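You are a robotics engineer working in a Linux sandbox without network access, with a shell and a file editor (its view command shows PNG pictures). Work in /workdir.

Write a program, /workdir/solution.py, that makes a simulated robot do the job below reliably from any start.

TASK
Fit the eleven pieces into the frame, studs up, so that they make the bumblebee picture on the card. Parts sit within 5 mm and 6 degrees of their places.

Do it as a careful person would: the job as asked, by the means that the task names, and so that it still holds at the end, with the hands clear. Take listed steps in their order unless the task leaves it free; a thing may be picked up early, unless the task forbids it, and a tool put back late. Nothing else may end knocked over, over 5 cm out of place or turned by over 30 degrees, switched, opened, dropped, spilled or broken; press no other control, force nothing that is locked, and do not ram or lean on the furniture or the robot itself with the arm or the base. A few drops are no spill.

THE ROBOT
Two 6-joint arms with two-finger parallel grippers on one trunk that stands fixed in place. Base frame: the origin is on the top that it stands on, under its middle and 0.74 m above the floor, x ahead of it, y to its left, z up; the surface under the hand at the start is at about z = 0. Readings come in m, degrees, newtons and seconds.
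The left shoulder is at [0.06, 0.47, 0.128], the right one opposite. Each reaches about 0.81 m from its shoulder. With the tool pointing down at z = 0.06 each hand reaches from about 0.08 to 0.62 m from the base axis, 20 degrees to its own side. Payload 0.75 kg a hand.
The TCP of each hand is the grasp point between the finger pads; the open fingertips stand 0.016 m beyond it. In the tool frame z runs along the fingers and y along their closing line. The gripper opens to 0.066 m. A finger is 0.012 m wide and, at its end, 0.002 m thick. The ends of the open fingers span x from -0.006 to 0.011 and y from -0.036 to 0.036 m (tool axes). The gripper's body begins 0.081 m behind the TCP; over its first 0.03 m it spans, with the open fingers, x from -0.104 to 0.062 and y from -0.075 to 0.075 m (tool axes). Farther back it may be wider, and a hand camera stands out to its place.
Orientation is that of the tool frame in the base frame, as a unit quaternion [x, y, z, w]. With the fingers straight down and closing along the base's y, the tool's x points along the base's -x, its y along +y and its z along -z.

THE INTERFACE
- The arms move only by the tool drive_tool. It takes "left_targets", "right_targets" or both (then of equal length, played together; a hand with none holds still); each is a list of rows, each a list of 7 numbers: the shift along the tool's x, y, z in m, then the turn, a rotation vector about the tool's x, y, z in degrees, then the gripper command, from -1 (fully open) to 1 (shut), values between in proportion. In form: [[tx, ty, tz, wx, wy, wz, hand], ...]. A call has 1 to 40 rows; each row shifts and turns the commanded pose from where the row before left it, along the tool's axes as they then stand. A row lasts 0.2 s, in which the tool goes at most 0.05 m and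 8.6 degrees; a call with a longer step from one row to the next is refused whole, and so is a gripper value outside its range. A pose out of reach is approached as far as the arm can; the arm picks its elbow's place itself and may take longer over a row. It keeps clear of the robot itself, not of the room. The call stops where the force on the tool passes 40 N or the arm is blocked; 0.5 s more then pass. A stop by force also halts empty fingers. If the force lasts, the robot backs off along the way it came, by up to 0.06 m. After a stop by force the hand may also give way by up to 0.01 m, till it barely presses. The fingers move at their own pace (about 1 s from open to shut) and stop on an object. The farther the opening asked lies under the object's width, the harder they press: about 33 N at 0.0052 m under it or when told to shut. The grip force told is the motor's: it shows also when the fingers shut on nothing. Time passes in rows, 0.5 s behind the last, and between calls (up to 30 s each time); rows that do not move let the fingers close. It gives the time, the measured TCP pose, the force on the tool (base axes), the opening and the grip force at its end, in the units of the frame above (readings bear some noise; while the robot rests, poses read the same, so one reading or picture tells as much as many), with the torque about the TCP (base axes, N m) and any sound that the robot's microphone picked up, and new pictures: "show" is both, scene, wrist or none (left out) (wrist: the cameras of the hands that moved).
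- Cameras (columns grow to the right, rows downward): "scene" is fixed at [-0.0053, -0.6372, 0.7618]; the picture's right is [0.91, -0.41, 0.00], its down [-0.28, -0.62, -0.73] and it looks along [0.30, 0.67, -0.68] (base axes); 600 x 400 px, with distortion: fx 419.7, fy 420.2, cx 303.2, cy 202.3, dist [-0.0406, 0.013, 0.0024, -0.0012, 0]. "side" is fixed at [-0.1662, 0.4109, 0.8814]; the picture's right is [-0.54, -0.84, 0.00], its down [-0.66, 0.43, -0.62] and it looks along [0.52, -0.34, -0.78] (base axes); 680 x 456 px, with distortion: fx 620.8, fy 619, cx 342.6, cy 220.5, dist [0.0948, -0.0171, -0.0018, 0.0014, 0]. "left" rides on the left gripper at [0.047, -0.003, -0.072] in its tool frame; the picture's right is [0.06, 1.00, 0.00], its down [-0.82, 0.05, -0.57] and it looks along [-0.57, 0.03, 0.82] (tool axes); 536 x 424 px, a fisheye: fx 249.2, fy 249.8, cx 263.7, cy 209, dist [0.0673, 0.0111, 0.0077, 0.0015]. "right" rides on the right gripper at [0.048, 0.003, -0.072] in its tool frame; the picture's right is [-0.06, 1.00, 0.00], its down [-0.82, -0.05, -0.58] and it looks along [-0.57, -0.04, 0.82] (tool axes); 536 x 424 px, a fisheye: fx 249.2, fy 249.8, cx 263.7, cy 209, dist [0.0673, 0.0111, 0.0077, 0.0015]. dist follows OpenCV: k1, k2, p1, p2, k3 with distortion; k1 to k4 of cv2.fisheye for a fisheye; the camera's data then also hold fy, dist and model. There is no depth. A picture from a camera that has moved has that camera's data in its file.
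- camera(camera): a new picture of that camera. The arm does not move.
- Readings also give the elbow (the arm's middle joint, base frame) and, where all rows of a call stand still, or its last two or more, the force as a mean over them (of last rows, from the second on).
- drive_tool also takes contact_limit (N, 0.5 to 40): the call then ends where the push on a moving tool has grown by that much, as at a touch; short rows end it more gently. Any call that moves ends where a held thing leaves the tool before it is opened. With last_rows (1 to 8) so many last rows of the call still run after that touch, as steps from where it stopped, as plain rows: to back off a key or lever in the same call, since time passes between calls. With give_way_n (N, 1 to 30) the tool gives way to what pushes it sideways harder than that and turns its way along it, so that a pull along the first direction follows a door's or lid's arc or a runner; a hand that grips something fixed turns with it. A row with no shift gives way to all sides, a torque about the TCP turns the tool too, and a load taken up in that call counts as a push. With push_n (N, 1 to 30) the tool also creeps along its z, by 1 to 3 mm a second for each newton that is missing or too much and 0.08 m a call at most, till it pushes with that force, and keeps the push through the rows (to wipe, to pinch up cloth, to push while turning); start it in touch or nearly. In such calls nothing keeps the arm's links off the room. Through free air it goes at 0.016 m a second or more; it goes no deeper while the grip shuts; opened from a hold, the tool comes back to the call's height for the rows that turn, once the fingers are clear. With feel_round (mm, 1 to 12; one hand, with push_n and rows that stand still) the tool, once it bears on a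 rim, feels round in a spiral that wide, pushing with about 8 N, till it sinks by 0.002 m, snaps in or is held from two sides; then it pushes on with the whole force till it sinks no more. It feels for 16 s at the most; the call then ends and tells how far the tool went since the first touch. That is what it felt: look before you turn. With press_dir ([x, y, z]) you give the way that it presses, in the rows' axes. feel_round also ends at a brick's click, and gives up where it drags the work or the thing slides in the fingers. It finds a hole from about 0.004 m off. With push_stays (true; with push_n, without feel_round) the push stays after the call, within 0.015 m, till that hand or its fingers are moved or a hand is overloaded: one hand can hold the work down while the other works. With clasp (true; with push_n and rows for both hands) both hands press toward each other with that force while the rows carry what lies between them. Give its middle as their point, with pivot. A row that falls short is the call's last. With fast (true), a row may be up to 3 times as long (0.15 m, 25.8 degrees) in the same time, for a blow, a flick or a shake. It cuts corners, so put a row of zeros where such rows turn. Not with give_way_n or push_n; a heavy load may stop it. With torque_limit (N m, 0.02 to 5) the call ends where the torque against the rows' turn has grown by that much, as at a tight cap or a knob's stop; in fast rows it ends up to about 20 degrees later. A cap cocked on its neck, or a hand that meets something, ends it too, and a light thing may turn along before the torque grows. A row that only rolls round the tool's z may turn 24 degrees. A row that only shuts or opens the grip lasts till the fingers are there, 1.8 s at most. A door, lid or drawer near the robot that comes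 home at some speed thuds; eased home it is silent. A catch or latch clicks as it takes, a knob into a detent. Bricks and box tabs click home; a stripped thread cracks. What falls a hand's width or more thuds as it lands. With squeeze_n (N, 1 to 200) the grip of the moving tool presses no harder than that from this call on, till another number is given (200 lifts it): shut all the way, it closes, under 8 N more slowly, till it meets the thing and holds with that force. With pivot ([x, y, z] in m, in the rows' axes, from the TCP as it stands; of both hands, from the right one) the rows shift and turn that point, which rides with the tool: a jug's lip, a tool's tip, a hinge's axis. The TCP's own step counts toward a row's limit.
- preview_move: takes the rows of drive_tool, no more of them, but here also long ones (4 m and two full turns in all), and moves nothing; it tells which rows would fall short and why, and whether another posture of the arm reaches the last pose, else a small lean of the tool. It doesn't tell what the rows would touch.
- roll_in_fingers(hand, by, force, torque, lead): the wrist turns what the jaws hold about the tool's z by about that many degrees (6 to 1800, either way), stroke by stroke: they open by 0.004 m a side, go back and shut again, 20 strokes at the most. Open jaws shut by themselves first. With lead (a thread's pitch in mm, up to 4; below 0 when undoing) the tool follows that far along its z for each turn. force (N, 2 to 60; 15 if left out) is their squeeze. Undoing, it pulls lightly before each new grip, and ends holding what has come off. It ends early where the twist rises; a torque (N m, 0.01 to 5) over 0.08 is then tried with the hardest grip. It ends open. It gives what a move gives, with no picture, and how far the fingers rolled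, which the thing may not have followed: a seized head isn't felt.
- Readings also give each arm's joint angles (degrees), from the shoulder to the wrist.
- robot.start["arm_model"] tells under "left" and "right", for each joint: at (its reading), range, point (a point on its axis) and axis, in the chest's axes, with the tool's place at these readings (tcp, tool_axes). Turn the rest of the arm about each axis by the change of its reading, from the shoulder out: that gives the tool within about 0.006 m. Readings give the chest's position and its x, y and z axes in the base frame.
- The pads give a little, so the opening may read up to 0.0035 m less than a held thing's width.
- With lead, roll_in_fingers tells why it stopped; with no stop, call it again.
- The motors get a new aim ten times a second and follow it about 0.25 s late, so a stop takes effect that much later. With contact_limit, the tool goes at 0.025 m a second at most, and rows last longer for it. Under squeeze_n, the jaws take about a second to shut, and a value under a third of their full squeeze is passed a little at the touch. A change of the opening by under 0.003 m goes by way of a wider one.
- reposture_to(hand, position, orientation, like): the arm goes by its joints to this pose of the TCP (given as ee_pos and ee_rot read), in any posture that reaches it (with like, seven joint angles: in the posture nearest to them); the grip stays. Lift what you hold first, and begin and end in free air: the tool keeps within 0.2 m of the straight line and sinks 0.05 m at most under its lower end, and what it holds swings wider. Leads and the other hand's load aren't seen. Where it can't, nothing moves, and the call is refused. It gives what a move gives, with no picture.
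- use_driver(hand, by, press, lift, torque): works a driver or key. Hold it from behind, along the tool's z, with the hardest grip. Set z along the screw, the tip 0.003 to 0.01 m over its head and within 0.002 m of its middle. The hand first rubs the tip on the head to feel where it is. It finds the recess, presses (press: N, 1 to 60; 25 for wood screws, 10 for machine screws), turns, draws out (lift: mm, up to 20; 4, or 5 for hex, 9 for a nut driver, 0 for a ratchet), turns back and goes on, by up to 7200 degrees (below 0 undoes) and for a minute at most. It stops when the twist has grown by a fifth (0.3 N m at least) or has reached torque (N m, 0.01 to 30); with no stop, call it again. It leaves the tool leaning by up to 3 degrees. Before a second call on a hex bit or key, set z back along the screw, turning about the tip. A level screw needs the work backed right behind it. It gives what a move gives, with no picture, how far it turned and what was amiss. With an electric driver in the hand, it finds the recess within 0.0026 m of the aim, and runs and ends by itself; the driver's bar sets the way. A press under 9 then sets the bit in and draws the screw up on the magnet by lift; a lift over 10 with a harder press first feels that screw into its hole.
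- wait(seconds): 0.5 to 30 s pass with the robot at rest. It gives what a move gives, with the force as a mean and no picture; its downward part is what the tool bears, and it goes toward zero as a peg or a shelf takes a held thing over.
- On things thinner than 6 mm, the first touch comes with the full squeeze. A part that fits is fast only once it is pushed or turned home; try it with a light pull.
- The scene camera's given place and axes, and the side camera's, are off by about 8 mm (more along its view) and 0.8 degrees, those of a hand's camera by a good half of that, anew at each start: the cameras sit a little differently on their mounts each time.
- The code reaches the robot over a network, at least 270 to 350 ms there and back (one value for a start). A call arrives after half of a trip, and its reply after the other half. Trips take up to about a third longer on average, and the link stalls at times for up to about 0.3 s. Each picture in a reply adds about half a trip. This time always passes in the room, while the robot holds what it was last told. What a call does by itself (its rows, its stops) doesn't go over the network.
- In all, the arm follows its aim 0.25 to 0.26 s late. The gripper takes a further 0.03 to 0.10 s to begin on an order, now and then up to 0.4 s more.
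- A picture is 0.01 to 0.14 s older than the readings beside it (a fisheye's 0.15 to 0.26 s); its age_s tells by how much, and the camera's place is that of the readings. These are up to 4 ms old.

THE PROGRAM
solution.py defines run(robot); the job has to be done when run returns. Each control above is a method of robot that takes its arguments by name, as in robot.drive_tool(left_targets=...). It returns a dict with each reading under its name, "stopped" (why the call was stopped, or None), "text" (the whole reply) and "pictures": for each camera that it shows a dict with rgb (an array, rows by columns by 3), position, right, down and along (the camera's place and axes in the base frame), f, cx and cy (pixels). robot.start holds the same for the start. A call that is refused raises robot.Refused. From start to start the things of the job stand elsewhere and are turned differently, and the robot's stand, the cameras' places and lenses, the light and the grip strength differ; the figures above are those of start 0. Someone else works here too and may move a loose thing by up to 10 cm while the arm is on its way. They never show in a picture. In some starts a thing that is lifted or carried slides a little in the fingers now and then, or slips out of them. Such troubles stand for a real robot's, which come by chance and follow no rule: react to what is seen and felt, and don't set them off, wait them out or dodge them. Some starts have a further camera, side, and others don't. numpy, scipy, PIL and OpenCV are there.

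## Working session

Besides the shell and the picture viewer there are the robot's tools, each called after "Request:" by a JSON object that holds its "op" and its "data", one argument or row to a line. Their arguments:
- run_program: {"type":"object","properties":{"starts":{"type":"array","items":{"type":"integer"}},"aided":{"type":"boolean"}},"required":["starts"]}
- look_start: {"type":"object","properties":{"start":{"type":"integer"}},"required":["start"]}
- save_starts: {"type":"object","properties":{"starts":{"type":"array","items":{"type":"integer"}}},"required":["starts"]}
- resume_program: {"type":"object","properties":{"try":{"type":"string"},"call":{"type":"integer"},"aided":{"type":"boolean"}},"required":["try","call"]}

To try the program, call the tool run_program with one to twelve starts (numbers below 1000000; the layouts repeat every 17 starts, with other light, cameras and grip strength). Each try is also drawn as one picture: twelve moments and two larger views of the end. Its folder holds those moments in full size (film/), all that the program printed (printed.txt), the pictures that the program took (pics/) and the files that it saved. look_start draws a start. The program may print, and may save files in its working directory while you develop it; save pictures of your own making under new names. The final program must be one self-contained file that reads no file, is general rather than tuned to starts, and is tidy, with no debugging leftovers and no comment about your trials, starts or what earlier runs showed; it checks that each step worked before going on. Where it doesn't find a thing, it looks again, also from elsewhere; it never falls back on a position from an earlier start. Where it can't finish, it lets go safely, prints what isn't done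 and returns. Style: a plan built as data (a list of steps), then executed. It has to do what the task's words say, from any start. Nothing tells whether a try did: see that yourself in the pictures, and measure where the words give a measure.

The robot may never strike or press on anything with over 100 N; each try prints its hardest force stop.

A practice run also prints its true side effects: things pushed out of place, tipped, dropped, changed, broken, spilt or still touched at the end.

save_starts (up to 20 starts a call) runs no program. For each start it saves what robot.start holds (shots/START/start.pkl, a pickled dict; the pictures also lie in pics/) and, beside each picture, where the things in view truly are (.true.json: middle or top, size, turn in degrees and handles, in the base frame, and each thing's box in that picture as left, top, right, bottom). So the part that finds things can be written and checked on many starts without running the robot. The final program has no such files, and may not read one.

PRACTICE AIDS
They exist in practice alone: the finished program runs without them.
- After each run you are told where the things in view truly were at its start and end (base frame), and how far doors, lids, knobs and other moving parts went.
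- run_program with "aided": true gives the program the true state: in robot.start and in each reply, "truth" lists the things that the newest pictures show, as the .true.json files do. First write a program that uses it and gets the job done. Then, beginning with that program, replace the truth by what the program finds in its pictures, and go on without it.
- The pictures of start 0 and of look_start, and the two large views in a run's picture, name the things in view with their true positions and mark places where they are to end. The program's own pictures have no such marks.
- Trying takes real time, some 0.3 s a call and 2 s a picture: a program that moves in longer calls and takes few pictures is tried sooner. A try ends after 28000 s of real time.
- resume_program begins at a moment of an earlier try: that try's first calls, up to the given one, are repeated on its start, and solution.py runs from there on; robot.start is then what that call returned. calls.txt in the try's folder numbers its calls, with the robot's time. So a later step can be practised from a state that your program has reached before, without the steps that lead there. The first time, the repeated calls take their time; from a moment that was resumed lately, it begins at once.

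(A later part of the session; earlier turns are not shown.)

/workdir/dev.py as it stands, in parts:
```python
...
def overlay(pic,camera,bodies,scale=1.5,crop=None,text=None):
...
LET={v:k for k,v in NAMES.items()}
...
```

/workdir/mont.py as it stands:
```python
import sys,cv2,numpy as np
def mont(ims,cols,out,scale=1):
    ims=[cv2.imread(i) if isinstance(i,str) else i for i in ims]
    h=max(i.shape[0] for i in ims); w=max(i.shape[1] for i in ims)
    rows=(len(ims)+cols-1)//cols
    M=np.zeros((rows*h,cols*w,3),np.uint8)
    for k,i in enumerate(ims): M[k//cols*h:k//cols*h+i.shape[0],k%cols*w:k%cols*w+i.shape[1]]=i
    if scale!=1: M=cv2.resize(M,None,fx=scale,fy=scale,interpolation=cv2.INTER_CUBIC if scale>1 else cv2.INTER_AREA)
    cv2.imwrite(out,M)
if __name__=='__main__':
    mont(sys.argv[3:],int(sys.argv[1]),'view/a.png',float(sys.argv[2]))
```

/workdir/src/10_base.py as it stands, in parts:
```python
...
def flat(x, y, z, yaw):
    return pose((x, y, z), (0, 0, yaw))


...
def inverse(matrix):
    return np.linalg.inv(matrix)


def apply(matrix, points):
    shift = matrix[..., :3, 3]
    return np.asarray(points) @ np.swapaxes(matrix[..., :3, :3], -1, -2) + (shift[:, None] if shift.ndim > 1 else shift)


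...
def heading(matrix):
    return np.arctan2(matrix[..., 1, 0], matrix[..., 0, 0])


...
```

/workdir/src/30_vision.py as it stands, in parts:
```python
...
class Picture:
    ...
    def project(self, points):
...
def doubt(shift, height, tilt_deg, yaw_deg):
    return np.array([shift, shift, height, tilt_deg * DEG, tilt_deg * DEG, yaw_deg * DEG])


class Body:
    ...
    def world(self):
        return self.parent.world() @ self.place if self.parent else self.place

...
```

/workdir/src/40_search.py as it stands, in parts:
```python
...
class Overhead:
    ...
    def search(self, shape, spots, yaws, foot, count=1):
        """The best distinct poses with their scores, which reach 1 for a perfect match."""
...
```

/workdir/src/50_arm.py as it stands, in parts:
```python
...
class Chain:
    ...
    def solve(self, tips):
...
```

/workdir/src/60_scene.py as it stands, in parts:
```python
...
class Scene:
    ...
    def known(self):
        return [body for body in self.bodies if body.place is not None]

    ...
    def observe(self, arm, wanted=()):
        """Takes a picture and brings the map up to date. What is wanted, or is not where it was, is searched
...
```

```bash
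cd /workdir; cut -c1-260 runs/009_start0/trace.txt
```

```text
  33.5 PLAN N left w23 at [  0. -12.] tilt 20 lean 0 cost 1.3 from [330. 348.   9.  66.   0.] home
  52.0   look#9 l H50/61 P150/152 M122/124 N158/158 hand moved [-0.3  1.7 -0.2]  1.9s
  56.4     reach z35: 1 steps, miss [-0.5 -1.4 -0.2 -0.4  0.  -0.1]
  56.4   look#10 l H34/40 P146/148 M121/123 N147/148 hand moved [0.7 1.4 0.3]  1.6s
  62.7     reach z20: 3 steps, miss [ 0.3 -0.2 -0.2  0.3  1.1  0.6]
  64.0     grip 0 -> 21.9 33.3 
  66.5     reach z40: 1 steps, miss [ 1.7 -0.6  0.8  0.2 -0.   0.1]
  67.6   look#11 l H!9/9 P128/128 M121/123 N119/120 hand moved [-0.4  1.2  1.4]  held [ 1.1 -0.1 -0.2  1.5 -0.2  0.5] 1.7s
  76.2   look#12 l F161/168 C69/73 T46/49 O169/177 N112/112 hand moved [-0.6 -0.6  0.1]  off [-4.2 -2.2 65.9  0.9  1.2 -0.6] true [-4. -2. 63. -1.] held [ 1.2 -0.1 -0.3  1.5 -0.   0.5] 2.3s
  85.9     reach z39: 4 steps, miss [ 0.7 -0.5  0.8  0.1 -0.5 -0.2]
  85.9   look#13 l F170/200 C34/38 T27/28 O74/86 N118/120 hand moved [ 1.4 -0.2  0.3]  off [-0.4  3.2 22.9  0.2 -0.3  0.1] true [-1.  3. 20.  0.] held [ 1.1 -0.2 -0.1  1.8 -0.6  0.6] 1.8s
  90.0     reach z39: 2 steps, miss [ 0.1  0.3 -1.  -0.2 -0.  -0.1]
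  90.0   look#14 l F176/200 C32/36 T25/25 O72/84 N120/120 hand moved [ 1.2 -0.3  0.7]  off [-1.3  2.5 21.4  0.1 -0.1 -0. ] true [-1.  3. 19.  0.] held [ 1.1 -0.2 -0.1  1.8 -0.5  0.6] 1.7s
  94.5     reach z30: 2 steps, miss [-0.6  0.8 -0.9  0.4  0.3 -0.1]
 101.2     reach z30: 4 steps, miss [-0.8 -0.7 -0.4 -0.1  0.3 -0.1]
 101.2   look#15 l F170/198 C26/34 T20/20 O57/67 N120/120 hand moved [ 1.2 -0.   0.7]  off [-0.5  1.6 12.8 -0.4  0.1 -0.1] true [-1.  2. 10.  0.] held [ 1.1 -0.2 -0.1  1.9 -0.6  0.6] 1.7s
 105.8     reach z18: 2 steps, miss [-0.6  0.3  0.4 -0.5  0.  -0.2]
 107.5     grip 31 -> 30.9 0.0 
 110.0     reach z50: 1 steps, miss [ 0.1  0.9 -0.4  0.2 -0.  -0.1]
 111.1   look#16 l F197/240 C47/52 T38/40 O133/144 N144/145 hand moved [ 1.  -0.4  1.8]  off [-1.3  2.2  2.  -0.  -0.1 -0.1] true [-1.  2.  0.  0.] 1.6s
 111.1 PLAN P left w47 at [0. 0.] tilt -0 lean 0 cost 5.4 from [316. 238.   9. -26.   0.] [240.   0.   9.   0.   0.]
 117.1   look#17 l H128/139 P122/122 M87/87 B179/181 hand moved [-2.3  1.9 -2.3]  1.8s
 121.5     reach z35: 1 steps, miss [ 0.1  0.3 -0.6  0.2 -0.1 -0.2]
 121.5   look#18 l H107/123 P124/124 M83/84 B110/110 hand moved [ 1.  -0.6 -0.1]  1.6s
 124.5     reach z20: 1 steps, miss [-1.  -0.  -0.3  0.1  0.1  0.2]
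 126.3     grip 0 -> 46.4 33.1 
 129.0     reach z40: 1 steps, miss [ 0.9 -0.1  0.4 -0.  -0.1  0.2]
 130.1   look#19 l H123/137 P116/116 M69/69 B189/189 hand moved [ 0.7 -0.7  0.9]  held [ 0.4  0.   0.5 -0.3 -0.2 -0.3] 1.6s
 133.2   look#20 l F41/41 H68/79 S93/93 P112/113 N91/91 hand moved [ 1.2 -2.3  1.3]  held [ 0.6  0.   0.3 -0.1 -0.2 -0.3] 2.2s
 138.4     reach z19: 1 steps, miss [-0.3  0.1  0.2 -0.4  0.3 -0.1]
 140.5     reach z10: 1 steps, miss [-0.2 -0.1  0.3  0.1  0.5 -0.1]
 142.6     grip 55 -> 55.2 0.0 
 145.1     reach z41: 1 steps, miss [ 0.1 -0.6  2.6 -0.4 -0.1 -0. ]
 146.3   look#21 l F35/36 S122/131 P122/122 N80/81 hand moved [ 1.4 -0.8  2.3]  1.6s
 146.3 PLAN P right w47 at [0. 0.] tilt -0 lean 0 cost 0.3 from [241.  -1.  11.   0.   0.] home
 158.1   look#22 r F79/88 C60/68 S!1/1 P132/132 T109/114 O93/105 N47/48 hand moved [ 5.  -0.6 -1. ]  1.7s
 162.9     reach z38: 1 steps, miss [-0.5  0.6 -0.8 -0.2 -0.4 -0.1]
 162.9   look#23 r F42/57 P138/140 T88/88 O71/86 N!18/19 hand moved [ 0.4 -1.4  0.6]  2.1s
 167.2     reach z23: 1 steps, miss [ 0.7  0.1  0.6  0.2 -0.2  0.2]
 169.1     grip 0 -> 45.9 32.5 
 171.6     reach z44: 1 steps, miss [-0.3 -0.   0.1  0.1  0.2  0.1]
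 172.7   look#24 r F34/50 P103/103 T90/107 O41/41 N66/68 hand moved [-0.7 -0.7  0.2]  held [-1.1 -0.  -0.8 -0.3  0.1 -0.1] 1.7s
 184.6   look#25 r F100/105 C157/164 P101/101 O87/111 N!1/1 hand moved [-0.6  2.  -0. ]  off [-3.5 -1.7 65.3 -0.1  0.8  0.2] true [-3. -2. 63.  0.] held [-1.  -0.1 -0.8 -0.1  0.1 -0. ] 3.1s
 194.2     reach z39: 4 steps, miss [ 0.1 -0.5  0.1 -0.7 -0.6 -0. ]
 194.2   look#26 r F54/66 C122/122 P100/100 N61/61 hand moved [-0.7 -0.6  0.3]  off [-0.7  2.7 22.2  0.4 -0.2 -0.1] true [-1.  3. 20.  0.] held [-1.  -0.1 -0.7 -0.3  0.2 -0.1] 1.8s
 201.7     reach z39: 4 steps, miss [ 0.3  0.3 -0.9 -0.1 -0.4 -0. ]
 201.7   look#27 r F61/72 C121/121 P101/101 N69/70 hand moved [-0.9  0.1  0.3]  off [-2.   2.6 21.1  0.3 -0.  -0. ] true [-2.  3. 19.  0.] held [-1.1 -0.1 -0.7 -0.3  0.2 -0.1] 1.8s
 205.8     reach z39: 2 steps, miss [ 0.3  0.5 -0.2 -0.  -0.3 -0.1]
 205.8   look#28 r F62/75 C121/121 P104/104 N70/71 hand moved [-0.9  0.3 -0. ]  off [-2.5  2.6 21.5  0.3  0.2 -0. ] true [-3.  3. 19.  0.] held [-1.1 -0.1 -0.6 -0.3  0.2 -0.1] 2.4s
 210.2     reach z29: 2 steps, miss [-0.1  1.1  0.9 -0.1  0.2 -0. ]
 210.2   look#29 r F47/56 C108/108 P101/101 N79/79 hand moved [-1.   0.  -0.1]  off [-2.9  2.  13.2 -0.5 -0.1  0.1] true [-3.  2. 11.  0.] held [-1.  -0.1 -0.7 -0.2  0.4 -0. ] 1.9s
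 216.1     reach z29: 3 steps, miss [ 0.5 -0.1  0.6  0.3  0.4  0. ]
 216.1   look#30 r F47/58 C108/108 P94/94 N70/70 hand moved [-1.1  0.1 -0.1]  off [-1.1 -0.5 13.1 -0.4  0.4  0. ] true [-1.  0. 11.  0.] held [-1.1 -0.1 -0.7 -0.1  0.2 -0.1] 1.8s
 218.9     reach z18: 1 steps, miss [1.5 1.  1.2 0.1 0.5 0.1]
 220.2     grip 55 -> 55.1 0.1 
 222.6     reach z49: 1 steps, miss [ 1.2  0.9  1.6  0.3 -0.2 -0. ]
 223.8   look#31 r F95/98 C132/133 P88/88 T!18/18 O79/101 N124/125 hand moved [-0.6  0.7  0.2]  off [-2.4  0.7  1.8 -0.   0.   0.2] true [-3.  1.  0.  0.] 1.7s
 223.8 PLAN O right w47 at [0. 0.] tilt 10 lean 0 cost 0.7 from [ 156. -124.    2.   27.    0.] home
 230.8   look#32 r F158/192 C88/96 P40/42 T44/45 O164/164 N62/64 hand moved [ 0.3 -5.1 -1.6]  2.1s
 235.2     reach z29: 1 steps, miss [ 0.4  0.2  0.5  0.1 -0.1  0.3]
 235.2   look#33 r F68/71 T21/21 O158/159 N39/45 hand moved [0.6 0.5 0.1]  1.8s
 238.2     reach z14: 1 steps, miss [ 0.3  0.2 -0.4 -0.9  0.5  0.1]
 240.2     grip 0 -> 46.4 32.5 
 242.7     reach z33: 1 steps, miss [ 1.   1.4  1.  -0.2 -0.   0.1]
 243.8   look#34 r F118/140 C27/31 P43/47 T!16/16 O150/150 N67/68 hand moved [-0.2  0.7  0.1]  held [-0.7  0.   0.9  0.5  1.   0.1] 2.1s
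 248.5   look#35 r F114/123 C153/165 S61/61 P!17/17 T79/83 O145/145 N78/78 hand moved [-0.5  4.4  0.2]  off [-2.9 -1.9 65.9  0.1 -0.3  0.4] true [-3. -2. 63.  0.] held [-0.7  0.1  1.   0.7  1.2  0.1] 1.7s
 258.1     reach z39: 4 steps, miss [-0.3  0.6  0.7 -0.2 -0.1  0.1]
 258.1   look#36 r F118/146 C135/151 S!15/15 P69/69 T53/60 O134/139 N82/83 hand moved [-0.2 -1.   0.5]  off [-3.5  0.8 22.9  0.  -0.5  0.1] true [-4.  1. 20.  0.] held [-0.7  0.1  1.   0.7  1.4  0.1] 2.2s
 261.0     reach z29: 1 steps, miss [ 0.3 -0.  -0.1  0.3 -0.3 -0. ]
 264.4     reach z29: 2 steps, miss [ 0.7 -0.1 -0.5 -0.7 -0.   0.1]
 264.4   look#37 r F110/137 C135/151 P82/84 O120/131 N73/74 hand moved [-0.4 -0.4 -0.2]  off [ 0.5  0.4 11.9  0.5 -0.4  0.2] true [1. 1. 9. 0.] held [-0.7  0.   1.   1.1  1.1  0.2] 1.8s
 267.3     reach z18: 1 steps, miss [ 0.4  1.6  1.3 -0.2 -0.   0. ]
 268.5     grip 55 -> 55.4 0.0 
 271.0     reach z48: 1 steps, miss [ 0.6  0.1  0.5  0.2 -0.1 -0.1]
 272.1   look#38 r F141/165 C138/155 S32/33 P97/98 T84/92 O123/128 N112/112 hand moved [-0.4  0.4  0.3]  off [-0.8  0.3  1.9 -0.  -0.1  0. ] true [-1.  0.  0.  0.] 2.2s
 272.1 PLAN B left w47 at [-12.   0.] tilt -0 lean 0 cost 0.6 from [440. 194.   9.  11.   0.] home
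 288.6   look#39 l F89/95 H87/92 S86/89 M59/60 B159/163 hand moved [ 0.4 -0.1  0.5]  1.8s
 293.2     reach z36: 1 steps, miss [-0.3  0.9 -1.9  0.1  0.2  0.2]
 293.2   look#40 l F47/54 M21/21 B165/169 hand moved [0.9 0.4 0.2]  1.5s
 297.8     reach z21: 2 steps, miss [ 0.1  0.3 -0.4 -0.9 -0.7 -0.3]
 299.6     grip 0 -> 46.1 33.1 
 302.3     reach z40: 1 steps, miss [-0.4  0.1 -0.3 -0.1 -0.1 -0. ]
 303.4   look#41 l F64/66 H50/50 M48/49 B149/149 hand moved [1.3 1.3 1.3]  held [ 1.5  0.1  1.1 -0.7  0.3 -0.3] 1.5s
 314.0   look#42 l F73/73 H29/34 S39/39 O100/103 B141/141 N!5/5 hand moved [2.  1.1 0.9]  off [-2.6  4.6 66.   1.3  0.4 -0.4] true [-2.  5. 63.  0.] held [ 1.5  0.1  1.2 -0.9  0.4 -0.3] 1.6s
 318.7     reach z39: 1 steps, miss [-0.1  0.8 -0.4  0.3 -0.1 -0.3]
 318.7   look#43 l F90/109 S!5/6 O118/120 B143/145 N!2/2 hand moved [ 1.2 -0.7  0.5]  off [-3.9 -1.4 21.7 -0.1  0.4 -0.3] true [-4. -1. 19.  0.] held [ 1.5  0.1  1.2 -0.7  0.4 -0.3] 1.6s
 323.2     reach z29: 2 steps, miss [-0.1  0.9 -0.7  0.  -0.1  0.3]
 325.1     reach z29: 1 steps, miss [ 0.1  0.3 -1.2 -0.2 -0.6 -0.1]
 325.1   look#44 l F82/102 O102/104 B129/129 N!3/3 hand moved [ 0.9 -0.5  0.3]  off [ 0.1  2.2 11.6  0.7 -0.1 -0.1] true [-0.  3.  9.  0.] held [ 1.5  0.1  1.2 -0.6  0.3 -0.3] 1.7s
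 327.9     reach z18: 1 steps, miss [-0.4  0.3  1.2  0.2 -0.3 -0.2]
 329.6     grip 55 -> 55.3 0.0 
 332.3     reach z49: 1 steps, miss [-0.6  0.3 -0.1 -0.   0.1  0. ]
 333.4   look#45 l F140/160 H59/70 S!17/17 O95/100 B148/150 N!7/7 hand moved [ 0.8 -0.5  0.6]  off [ 0.4  2.1  2.5 -0.1 -0.2  0. ] true [-0.  3.  0.  0.] 1.5s
```

```bash
cd /workdir; export OMP_NUM_THREADS=1 OPENBLAS_NUM_THREADS=1
cat > replay.py <<'E'
from dev import *
def KK(b): return LET.get(b.name[:-6],'F')
def load(run): return pickle.load(open(f'/workdir/runs/{run}/log.pkl','rb'))
def restore(log,n):
    """scene, arm and picture as they were just before look n"""
    e=[e for e in log if e['tag']=='pic' and e['n']==n][0]
    class R: start=log[0]['start']
    a=Arm(R,e['side']); a.read=e['read']; a.error=e['error']; a.covariance=e['cov']; a.last_seen=e['last']; a.camera.place=e['mount']; a.width=e['width']; a.hand.place=a.tip()
    S=Scene(); S.card.place=e['card']; S.board.place=e['board']
    for b in S.bodies:
        b.place,b.doubt,par=e['bodies'][KK(b)]; b.parent={'hand':a.hand,'F':S.frame,None:None}[par]
    def photo():
        p=Picture(e['pic']); p.read=e['read']; p.opening=e['width']; p.truth=e['truth']; return p
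    a.photograph=photo
    return S,a,e
def relook(log,n,wanted=None):
    S,a,e=restore(log,n); W=[b for b in S.bodies if KK(b) in (wanted or e.get('wanted',[]))]
    seen=S.observe(a,W); return S,a,S.picture,seen
if __name__=='__main__':
    log=load(sys.argv[1]); ims=[]
    for n in map(int,sys.argv[3:]):
        S,a,p,seen=relook(log,n); ims.append(overlay(p,a.camera,S.known(),float(sys.argv[2]),text=str(n)+' '+''.join(map(KK,seen))))
    mont(ims,min(len(ims),max(1,int(3/float(sys.argv[2])))),'view/a.png')
E
python replay.py 009_start0 2.8 38
python - <<'E'
import pickle
log=pickle.load(open('/workdir/runs/009_start0/log.pkl','rb'))
import json
for t in json.load(open('/workdir/shots/0/pics/000_scene.true.json'))['things'][:4]: print(t)
E
```

```text
{'name': 'mosaic frame', 'centre': [0.365, 0.005, 0.018], 'size': [0.225, 0.177, 0.017], 'yaw': -90.0, 'tilt': 0, 'foot_top_z': [0.009, 0.026], 'box': [291, 175, 387, 260]}
{'name': 'hooked mosaic piece', 'centre': [0.226, 0.236, 0.018], 'size': [0.047, 0.071, 0.018], 'yaw': 14.0, 'tilt': 0, 'foot_top_z': [0.009, 0.027], 'box': [232, 163, 255, 187]}
{'name': 'chunky mosaic piece', 'centre': [0.357, -0.158, 0.018], 'size': [0.047, 0.071, 0.018], 'yaw': -91.0, 'tilt': 0, 'foot_top_z': [0.009, 0.027], 'box': [343, 250, 383, 278]}
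{'name': 'square mosaic piece', 'centre': [0.221, 0.091, 0.018], 'size': [0.047, 0.047, 0.018], 'yaw': -86.0, 'tilt': 0, 'foot_top_z': [0.009, 0.027], 'box': [252, 198, 270, 220]}
```

View /workdir/view/a.png

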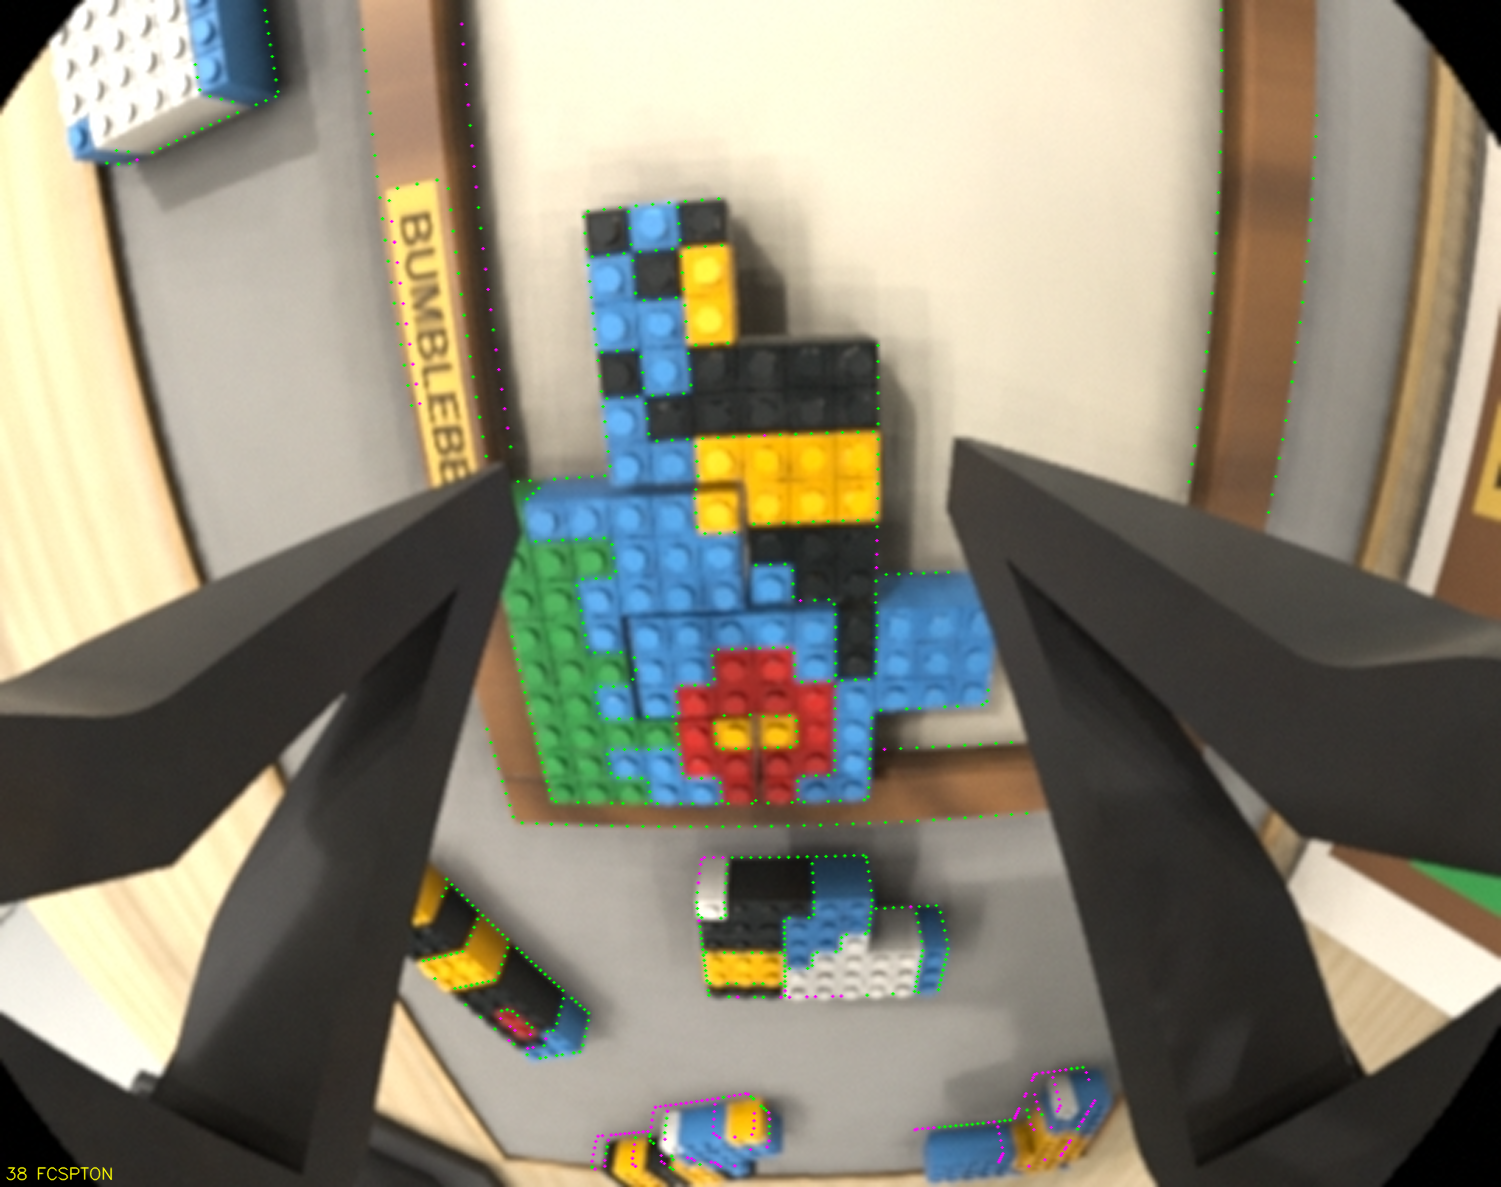

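```bash
cd /workdir; export OMP_NUM_THREADS=1 OPENBLAS_NUM_THREADS=1
cat > t19.py <<'E'
from replay import *
names='inner outer rimz floorz platez plate_x plate_ylo plate_yhi top bottom inset focal'.split()
H=np.zeros((len(names),)*2); g=np.zeros(len(names)); RES={}
for run in ('009_start0','009_start2','009_start8'):
    log=load(run)
    for e in log:
        if e['tag']!='pic' or e['n']<9: continue
        S,a,p,seen=relook(log,e['n'])
        if S.frame not in seen: continue
        B=[b for b in seen]; 
        for b in B:
            if b.parent is a.hand: b.doubt=ANYHOW; continue
            w=b.world(); b.parent=None; z=w[2,3]; zt=9 if b is S.frame else (p.truth[KK(b)][2,3] if KK(b) in p.truth else min((0,9,17),key=lambda v:abs(v-z)))
            b.place=flat(*w[:2,3],zt,heading(w)); b.doubt=np.diag(doubt(5,.01,.01,5)**2); b.start=w
        a.hand.doubt=np.diag(doubt(20,20,10,10)**2)
        bel={b:b.place for b in [a.hand,*B]}
        fit(p,a.camera,B,bel,(4,2,0,0,0,0)); L=p.last
        D=np.zeros((len(L['w']),len(names))); eye=a.camera.world()
        for i,(o,l,gr) in enumerate(zip(L['owner'],L['local'],L['gradients'])):
            b=B[o]; gl=gr@eye[:3,:3].T@b.world()[:3,:3]
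            if b is S.frame:
                ax=int(abs(abs(l[1])-INNER[1])<1e-6 or abs(abs(l[1])-OUTER[1])<1e-6)
                if (np.abs(np.abs(l[:2])-INNER)<1e-6).any() and (np.abs(l[:2])<=INNER+1e-6).all(): D[i,0]=gl[ax]*np.sign(l[ax]); D[i,2 if l[2]==RIM else 3]=gl[2]; key='inner%d'%l[2]
                elif (np.abs(np.abs(l[:2])-OUTER)<1e-6).any(): D[i,1]=gl[ax]*np.sign(l[ax]); D[i,2]=gl[2]; key='outer'
                else:
                    D[i,4]=gl[2]; key='plate'
                    if abs(l[1]-PLATE[0,1])<1e-6: D[i,6]=gl[1]
                    elif abs(l[1]-PLATE[1,1])<1e-6: D[i,7]=gl[1]
                    else: D[i,5]=gl[0]*np.sign(l[0])
                RES.setdefault(key,[]).append((L['weights'][i]>0,L['weights'][i]>0 and abs(L['misses'][i])<1))
            elif l[2]==BODY: D[i,8]=gl[2]
            elif l[2]==0: D[i,9]=gl[2]
        w=L['w']; J=L['slopes']; Ni=np.linalg.inv(L['normal']); C=D.T@(J*w[:,None])
        H+=D.T@(D*w[:,None])-C@Ni@C.T; g+=D.T@(w*L['misses'])
H+=np.eye(len(names))*1.
x=np.linalg.solve(H,g); sd=np.sqrt(np.diag(np.linalg.inv(H)))
for n,v,s in zip(names,x,sd): print(n,'%.2f +- %.2f'%(v,s))
for k,v in RES.items(): print(k,len(v),np.mean(v,0))
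E
time python t19.py
```

```text
inner 0.09 +- 0.11
outer -0.18 +- 0.14
rimz 12.32 +- 0.40
floorz 12.27 +- 0.40
platez 12.35 +- 0.40
plate_x 0.00 +- 0.14
plate_ylo -0.21 +- 0.14
plate_yhi 0.07 +- 0.13
top 13.23 +- 0.39
bottom 13.02 +- 0.39
inset 0.00 +- 1.00
focal 0.00 +- 1.00
inner8 4502 [0.88 0.78]
outer 5795 [0.99 0.86]
plate 1257 [0.72 0.46]
inner17 514 [0.99 0.96]
real	0m31.139s
user	0m30.635s
sys	0m0.172s
```

```bash
cd /workdir; export OMP_NUM_THREADS=1 OPENBLAS_NUM_THREADS=1
python - <<'E'
s=open('t19.py').read()
s=s.replace("top bottom inset focal","seated bottom table inset")
s=s.replace("""            elif l[2]==BODY: D[i,8]=gl[2]
            elif l[2]==0: D[i,9]=gl[2]
""","""            else:
                if b.parent is None: D[i,8]=gl[2]*(b.place[2,3]>13); D[i,10]=gl[2]*(b.place[2,3]<4)
                if l[2]==0: D[i,9]=gl[2]
""")
s=s.replace("g+=D.T@(w*L['misses'])","g+=D.T@(w*L['misses']); PER.setdefault(run,[0,0]); PER[run][0]+=D.T@(D*w[:,None])-C@Ni@C.T; PER[run][1]+=D.T@(w*L['misses'])").replace("RES={}","RES={}; PER={}")
s+="\nfor r,(h,gg) in PER.items(): print(r,np.linalg.solve(h+np.eye(len(h)),gg))\n"
open('t19.py','w').write(s)
E
time python t19.py
```

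```text
inner -0.94 +- 0.12
outer -1.40 +- 0.14
rimz 1.67 +- 0.21
floorz 1.76 +- 0.22
platez 1.79 +- 0.23
plate_x -0.44 +- 0.14
plate_ylo 0.99 +- 0.14
plate_yhi 1.11 +- 0.13
seated 1.04 +- 0.08
bottom -0.28 +- 0.03
table 0.38 +- 0.24
inset 0.00 +- 1.00
inner8 4502 [0.88 0.78]
outer 5795 [0.99 0.86]
plate 1257 [0.72 0.46]
inner17 514 [0.99 0.96]
009_start0 [-1.79 -2.51  1.78  2.04  1.87 -0.63  1.92  2.02  0.02 -0.14  0.08  0.  ]
009_start2 [-1.12 -1.64  2.77  2.67  2.51 -0.4   1.17  1.07  1.54 -0.43 -0.51  0.  ]
009_start8 [ 0.33  0.27 -0.16 -0.07  0.14  0.02 -0.5  -0.23  1.44 -0.4   0.    0.  ]
real	0m31.419s
user	0m31.067s
sys	0m0.107s
```

```bash
cd /workdir; export OMP_NUM_THREADS=1 OPENBLAS_NUM_THREADS=1
python - <<'E'
s=open('t19.py').read()
s=s.replace("fit(p,a.camera,B,bel,(4,2,0,0,0,0)); L=p.last","fit(p,a.camera,B,bel,(4,2,0,0,0,0,0,0)); L=p.last")
s=s.replace("        w=L['w']; J","        w=L['w']; KEEP.append((run,e['n'],e['side'],D,L,[KK(b) for b in B])); J")
s=s.replace("RES={};","RES={}; KEEP=[];")
s+="\npickle.dump(KEEP,open('keep.pkl','wb'))\n"
open('t19.py','w').write(s)
E
python t19.py | tail -3
cat > t20.py <<'E'
from dev import *
K=pickle.load(open('keep.pkl','rb'))
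names='inner outer rimz floorz platez plate_x plate_ylo plate_yhi seated bottom table inset'.split()
for use in ([2,3,8,9],[0,2,3,8,9]):
  print([names[i] for i in use])
  A={}
  for run,n,side,D,L,B in K:
    w=L['w']*(np.abs(D[:,4:8]).sum(1)==0); J=L['slopes']; D=D[:,use]
    P=L['normal']-J.T@(J*L['w'][:,None]); Ni=np.linalg.inv(P+J.T@(J*w[:,None])); C=D.T@(J*w[:,None])
    pull=J.T@((w-L['w'])*L['misses'])
    a=A.setdefault((run,side),[0,0]); a[0]+=D.T@(D*w[:,None])-C@Ni@C.T; a[1]+=D.T@(w*L['misses'])-C@Ni@pull
  for k,(h,g) in A.items(): print(k,np.linalg.solve(h+np.eye(len(h)),g),np.sqrt(np.diag(np.linalg.inv(h+np.eye(len(h))))))
E
python t20.py
```

```text
009_start0 [-1.7  -2.37  1.68  1.95  1.8  -0.61  1.8   1.9   0.05 -0.14  0.08  0.  ]
009_start2 [-1.16 -1.69  2.86  2.76  2.58 -0.47  1.23  1.1   1.56 -0.43 -0.45  0.  ]
009_start8 [ 0.09 -0.03  0.19  0.31  0.35 -0.03 -0.27 -0.06  1.41 -0.41  0.    0.  ]
['rimz', 'floorz', 'seated', 'bottom']
('009_start0', 'left') [-1.45 -1.07  0.19 -0.28] [0.27 0.27 0.27 0.09]
('009_start0', 'right') [-0.97 -0.64  0.16 -0.1 ] [0.24 0.24 0.16 0.06]
('009_start2', 'left') [ 0.87  1.01  1.45 -0.47] [0.19 0.19 0.13 0.08]
('009_start2', 'right') [ 0.78  0.99  2.27 -0.23] [0.34 0.34 0.38 0.14]
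('009_start8', 'left') [ 0.29  0.52  1.45 -0.42] [0.21 0.21 0.22 0.08]
('009_start8', 'right') [-0.36  0.09  1.41 -0.34] [0.34 0.35 0.36 0.16]
['inner', 'rimz', 'floorz', 'seated', 'bottom']
('009_start0', 'left') [ 0.22 -1.42 -1.29  0.23 -0.27] [0.1  0.27 0.29 0.27 0.09]
('009_start0', 'right') [ 0.05 -0.95 -0.68  0.17 -0.1 ] [0.12 0.24 0.26 0.16 0.06]
('009_start2', 'left') [ 0.14  0.83  0.77  1.38 -0.46] [0.07 0.19 0.22 0.13 0.08]
('009_start2', 'right') [-0.06  0.77  1.06  2.26 -0.23] [0.23 0.34 0.43 0.39 0.14]
('009_start8', 'left') [ 0.13  0.23  0.3   1.39 -0.41] [0.06 0.21 0.23 0.22 0.08]
('009_start8', 'right') [-0.11 -0.36  0.24  1.43 -0.35] [0.23 0.34 0.48 0.37 0.16]
```

```bash
cd /workdir; export OMP_NUM_THREADS=1 OPENBLAS_NUM_THREADS=1
cat > bias.py <<'E'
import re,sys,glob,numpy as np
np.set_printoptions(precision=2,suppress=True,linewidth=200)
for f in sorted(glob.glob('runs/%s*/trace.txt'%sys.argv[1])):
    D={}
    for l in open(f):
        m=re.search(r'look#\d+ (\w) .* off \[(.*?)\] true \[(.*?)\]',l)
        if m:
            a,b=np.array(m[2].split(),float),np.array(m[3].split(),float)
            if b[2]<30: D.setdefault((m[1],'held' in l),[]).append(a[:3]-b[:3])
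    print(f[5:-10],*['%s%s %s sd %s'%(k[0],'H' if k[1] else 'S',np.mean(v,0),np.std(v,0)) for k,v in sorted(D.items())],sep='\n   ')
E
python bias.py 009
python - <<'E'
from replay import *
log=load('009_start0')
S,a,p,seen=relook(log,38)
def draw(p,a,bodies,crop,sc):
    I=cv2.resize(p.data['rgb'][crop[1]:crop[3],crop[0]:crop[2],::-1],None,fx=sc,fy=sc,interpolation=cv2.INTER_CUBIC).copy()
    for b in bodies:
        u=p.project(apply(inverse(a.camera.world())@b.world(),b.shape.edges[:,:3]))
        for q,z in zip(u,b.shape.edges[:,2]):
            if b is S.frame or z==BODY: cv2.circle(I,tuple(np.rint(((q-crop[:2]+.5)*sc-.5)*8).astype(int)),10,(0,255,0) if z>10 else (255,0,255),-1,cv2.LINE_AA,3)
    return I
B=[S.frame,S.pieces['O'],S.pieces['P'],S.pieces['N']]
mont([draw(p,a,B,(120,40,240,160),6),draw(p,a,B,(400,0,520,120),6),draw(p,a,B,(270,190,390,310),6),draw(p,a,B,(200,90,320,210),6)],2,'view/a.png')
E
```

```text
009_start0
   lS [ 0.05 -0.35  2.25] sd [0.35 0.55 0.25]
   lH [ 0.2  -0.38  2.68] sd [0.32 0.32 0.17]
   rS [ 0.4  -0.    1.85] sd [0.2  0.3  0.05]
   rH [ 0.11 -0.34  2.41] sd [0.33 0.18 0.33]
009_start2
   lS [-0.2   0.43  2.1 ] sd [0.22 0.71 0.5 ]
   lH [0.21 0.49 2.81] sd [0.33 0.4  0.6 ]
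   rS [-0.1  0.4  2.2] sd [0. 0. 0.]
   rH [0.1  0.35 3.1 ] sd [0.2  0.35 0.1 ]
009_start8
   lS [ 1.93 -0.33  1.37] sd [2.24 0.39 0.71]
   lH [ 1.72 -0.34  2.05] sd [2.39 0.86 0.69]
   rS [-0.1 -0.4  2.2] sd [0. 0. 0.]
   rH [ 0.3  -0.45  2.25] sd [0.3  0.05 0.25]
```

View /workdir/view/a.png

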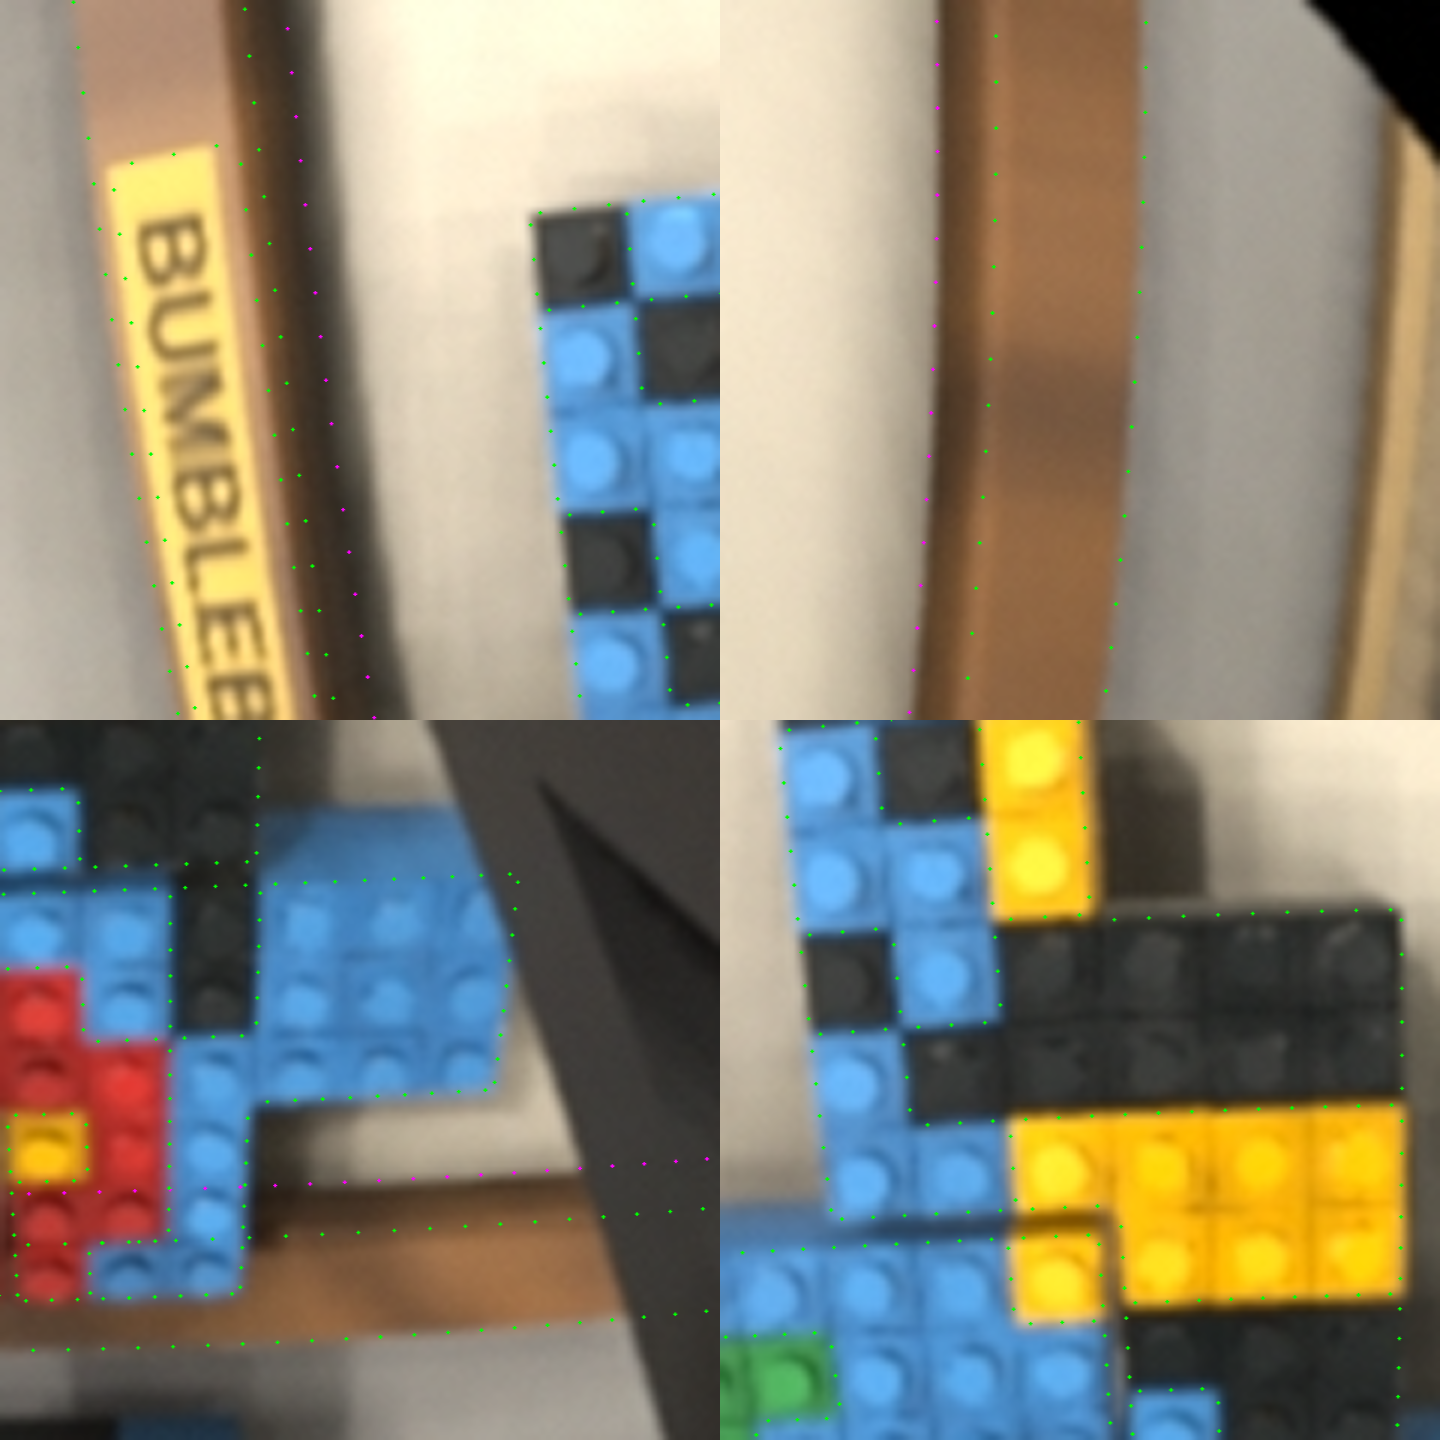

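```bash
cd /workdir; grep -E "PLAN|off|TROUBLE" runs/009_start8/trace.txt | cut -c1-230
```

```text
  31.9 PLAN N left w23 at [  0. -12.] tilt -0 lean 0 cost 0.0 from [ 74. 283.   0.   5.   0.] home
  68.6   look#12 l F120/169 T50/52 N113/113 hand moved [ 1.   0.5 -1. ]  off [ 2.7 -0.8 62.9 -0.4  0.7  0. ] true [ 0.   1.3 62.  -1. ] held [-0.1  0.   0.9 -0.5 -0.2 -0.1] 1.8s
  72.8   look#13 l F76/115 N113/113 hand moved [-1.4  1.1 -0.9]  off [ 0.9  0.2 20.4 -0.1  0.1  0. ] true [-5.1  1.2 19.  -1. ] held [-0.1  0.1  1.  -0.5 -0.5 -0.1] 1.4s
  75.1   look#14 l F87/117 N113/113 hand moved [ 0.7  1.  -0.3]  off [-1.6  0.8 21.9  0.2  0.8 -0.1] true [-7.5  2.7 21.  -1. ] held [-0.1  0.1  1.  -0.5 -0.5 -0.1] 1.8s
  80.9   look#15 l F75/102 N112/112 hand moved [ 0.9  0.9 -0.1]  off [-1.3  0.5 12.6 -0.2  0.3 -0.2] true [-7.5  2.7 11.  -1. ] held [-0.1  0.1  0.9 -0.5 -0.5 -0.1] 1.9s
  88.5   look#16 l F109/173 N159/160 hand moved [0.5 1.  0.4]  off [-1.6  3.2  0.4  0.1  0.2 -0.3] true [-6.7  3.9  0.  -1. ] 1.6s
  88.5 PLAN P left w47 at [0. 0.] tilt -0 lean 0 cost 0.0 from [185. 245.   8. -81.   0.] home
 114.0   look#20 l F228/271 P117/117 T93/94 N145/145 hand moved [ 4.5 -0.2 -0.9]  off [-5.9 -2.4 63.4  0.1  0.   0.2] true [-6.3 -1.6 62.   0. ] held [-0.2  0.1  1.6 -0.3 -0.3 -0.1] 1.6s
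 123.3   look#21 l F165/216 P114/114 T79/82 N148/148 hand moved [-0.1  0.6 -0.2]  off [-4.7  2.6 21.6  0.2 -0.5 -0.1] true [-5.2  2.8 20.   0. ] held [-0.2  0.2  1.6 -0.4 -0.3 -0. ] 1.6s
 128.7   look#22 l F184/218 P108/108 T81/82 N138/139 hand moved [ 0.3  1.  -0.2]  off [-5.   1.9 22.3 -0.1 -0.3 -0.2] true [-6.   1.6 21.   0. ] held [-0.2  0.2  1.6 -0.3 -0.4 -0. ] 1.6s
 136.1   look#23 l F182/217 P109/109 T77/81 N141/141 hand moved [0.2 1.  0. ]  off [-5.   2.5 22.   0.  -0.1 -0.1] true [-6.   1.6 20.   0. ] held [-0.2  0.2  1.6 -0.3 -0.4  0. ] 1.6s
 140.5   look#24 l F130/160 P101/101 T79/82 N101/102 hand moved [ 0.   1.  -0.1]  off [-3.9  0.9 11.3 -0.6 -0.5 -0.2] true [-4.8  0.8  9.   0. ] held [-0.2  0.2  1.6 -0.3 -0.4 -0. ] 2.1s
 142.7   look#25 l F157/200 P100/101 T77/80 N147/147 hand moved [ 0.1  0.9 -0.1]  off [-0.7 -0.9 11.6 -0.1 -0.6 -0.1] true [-1.2 -1.4 10.   0. ] held [-0.2  0.2  1.7 -0.4 -0.4 -0. ] 1.6s
 151.7   look#26 l F226/291 S!9/16 P113/113 T98/106 N147/147 hand moved [0.3 1.5 0.3]  off [-1.  -0.2  1.6 -0.1 -0.  -0.1] true [-1.4 -0.4  0.   0. ] 1.6s
 151.7 PLAN O right w47 at [12. 12.] tilt 20 lean 0 cost 3.2 from [ 295. -295.    9.  -94.    0.] home
 177.5   look#30 r F182/198 P47/47 T123/127 O144/147 N123/123 hand moved [ 1.  -2.1  2.7]  off [ 0.1  6.1 66.1  1.  -0.4  0.5] true [-0.7  6.1 63.   1. ] held [-0.1  0.2  0.8  0.  -0.  -0.2] 1.9s
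 183.4   look#31 r F144/149 P58/59 T79/80 O139/149 N103/103 hand moved [-0.9  0.1  0.3]  off [-2.9  2.  22.5  0.3  0.2 -0.2] true [-2.9  2.5 20.   0. ] held [-0.1  0.1  0.8  0.2  0.3 -0.2] 1.7s
 194.3   look#32 r F111/114 P56/57 T42/44 O129/141 N96/96 hand moved [-0.3 -0.3 -0.1]  off [-0.9  0.4 12.   0.2 -0.4 -0.1] true [-1.5  0.8 10.   0. ] held [-0.1  0.1  0.8  0.2  0.5 -0.2] 1.9s
 199.7   look#33 r F193/202 P80/81 T124/130 O128/141 N123/123 hand moved [ 0.3 -0.2 -0.1]  off [-0.6  0.6  2.2  0.  -0.  -0.9] true [-0.5  1.   0.  -1. ] 1.7s
 199.7 PLAN B left w47 at [-12.   0.] tilt 10 lean 0 cost 0.6 from [281. 343.  10. -67.   0.] home
 231.2   look#37 l F181/184 P82/82 T50/54 O48/50 M127/127 B139/139 N60/61 hand moved [ 3.8 -1.1  1.9]  off [-2.6 -0.3 65.8  0.3  0.6  0.3] true [-2.8 -0.3 63.   0. ] held [ 0.2 -0.1 -0.4  0.7  0.7  0. ] 1.7s
 237.3   look#38 l F184/197 P65/66 O84/89 M94/94 B132/135 N90/93 hand moved [1.2 0.7 0. ]  off [-4.4 -3.8 22.8  0.2  0.2  0. ] true [-4.1 -3.6 20.   0. ] held [ 0.2 -0.1 -0.3  0.7  0.7  0.1] 1.7s
 241.3   look#39 l F180/195 P64/64 O86/89 M92/92 B137/140 N93/94 hand moved [0.8 1.1 0. ]  off [-4.9 -3.7 22.1 -0.   0.4 -0.1] true [-5.1 -3.9 19.   0. ] held [ 0.2 -0.1 -0.3  0.5  0.6 -0. ] 1.5s
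 243.6   look#40 l F183/195 P65/65 O86/91 M90/90 B135/140 N90/91 hand moved [0.9 1.  0.1]  off [-4.  -3.  22.2 -0.2  0.1 -0.2] true [-4.3 -2.7 20.   0. ] held [ 0.2 -0.  -0.3  0.2  0.6 -0.1] 1.5s
 251.5   look#41 l F145/158 P58/60 O83/93 M75/75 B134/138 N77/78 hand moved [ 0.9  1.2 -0.1]  off [-0.4 -0.3 13.1 -0.6 -0.3 -0. ] true [-0.9  0.2 10.   0. ] held [ 0.2 -0.  -0.3  0.1  0.5 -0.2] 1.6s
 258.7   look#42 l F141/156 P60/61 O76/83 M69/69 B135/138 N78/78 hand moved [ 0.9  1.1 -0.2]  off [-0.2  0.3 11.7 -0.3 -0.5 -0. ] true [0.1 0.4 9.  0. ] held [ 0.2 -0.  -0.3  0.3  0.5 -0.1] 1.8s
 266.2   look#43 l F218/231 P83/85 T42/42 O95/104 M111/111 B128/131 N110/111 hand moved [1.2 0.6 0.9]  off [ 0.2  0.9  2.1 -0.  -0.1  0.1] true [-0.1  1.4  0.   0. ] 1.5s
```

```bash
cd /workdir; python mont.py 2 1.15 runs/009_start8/ov/{012,013,015,016}.jpg
```

```text
(no output)
```

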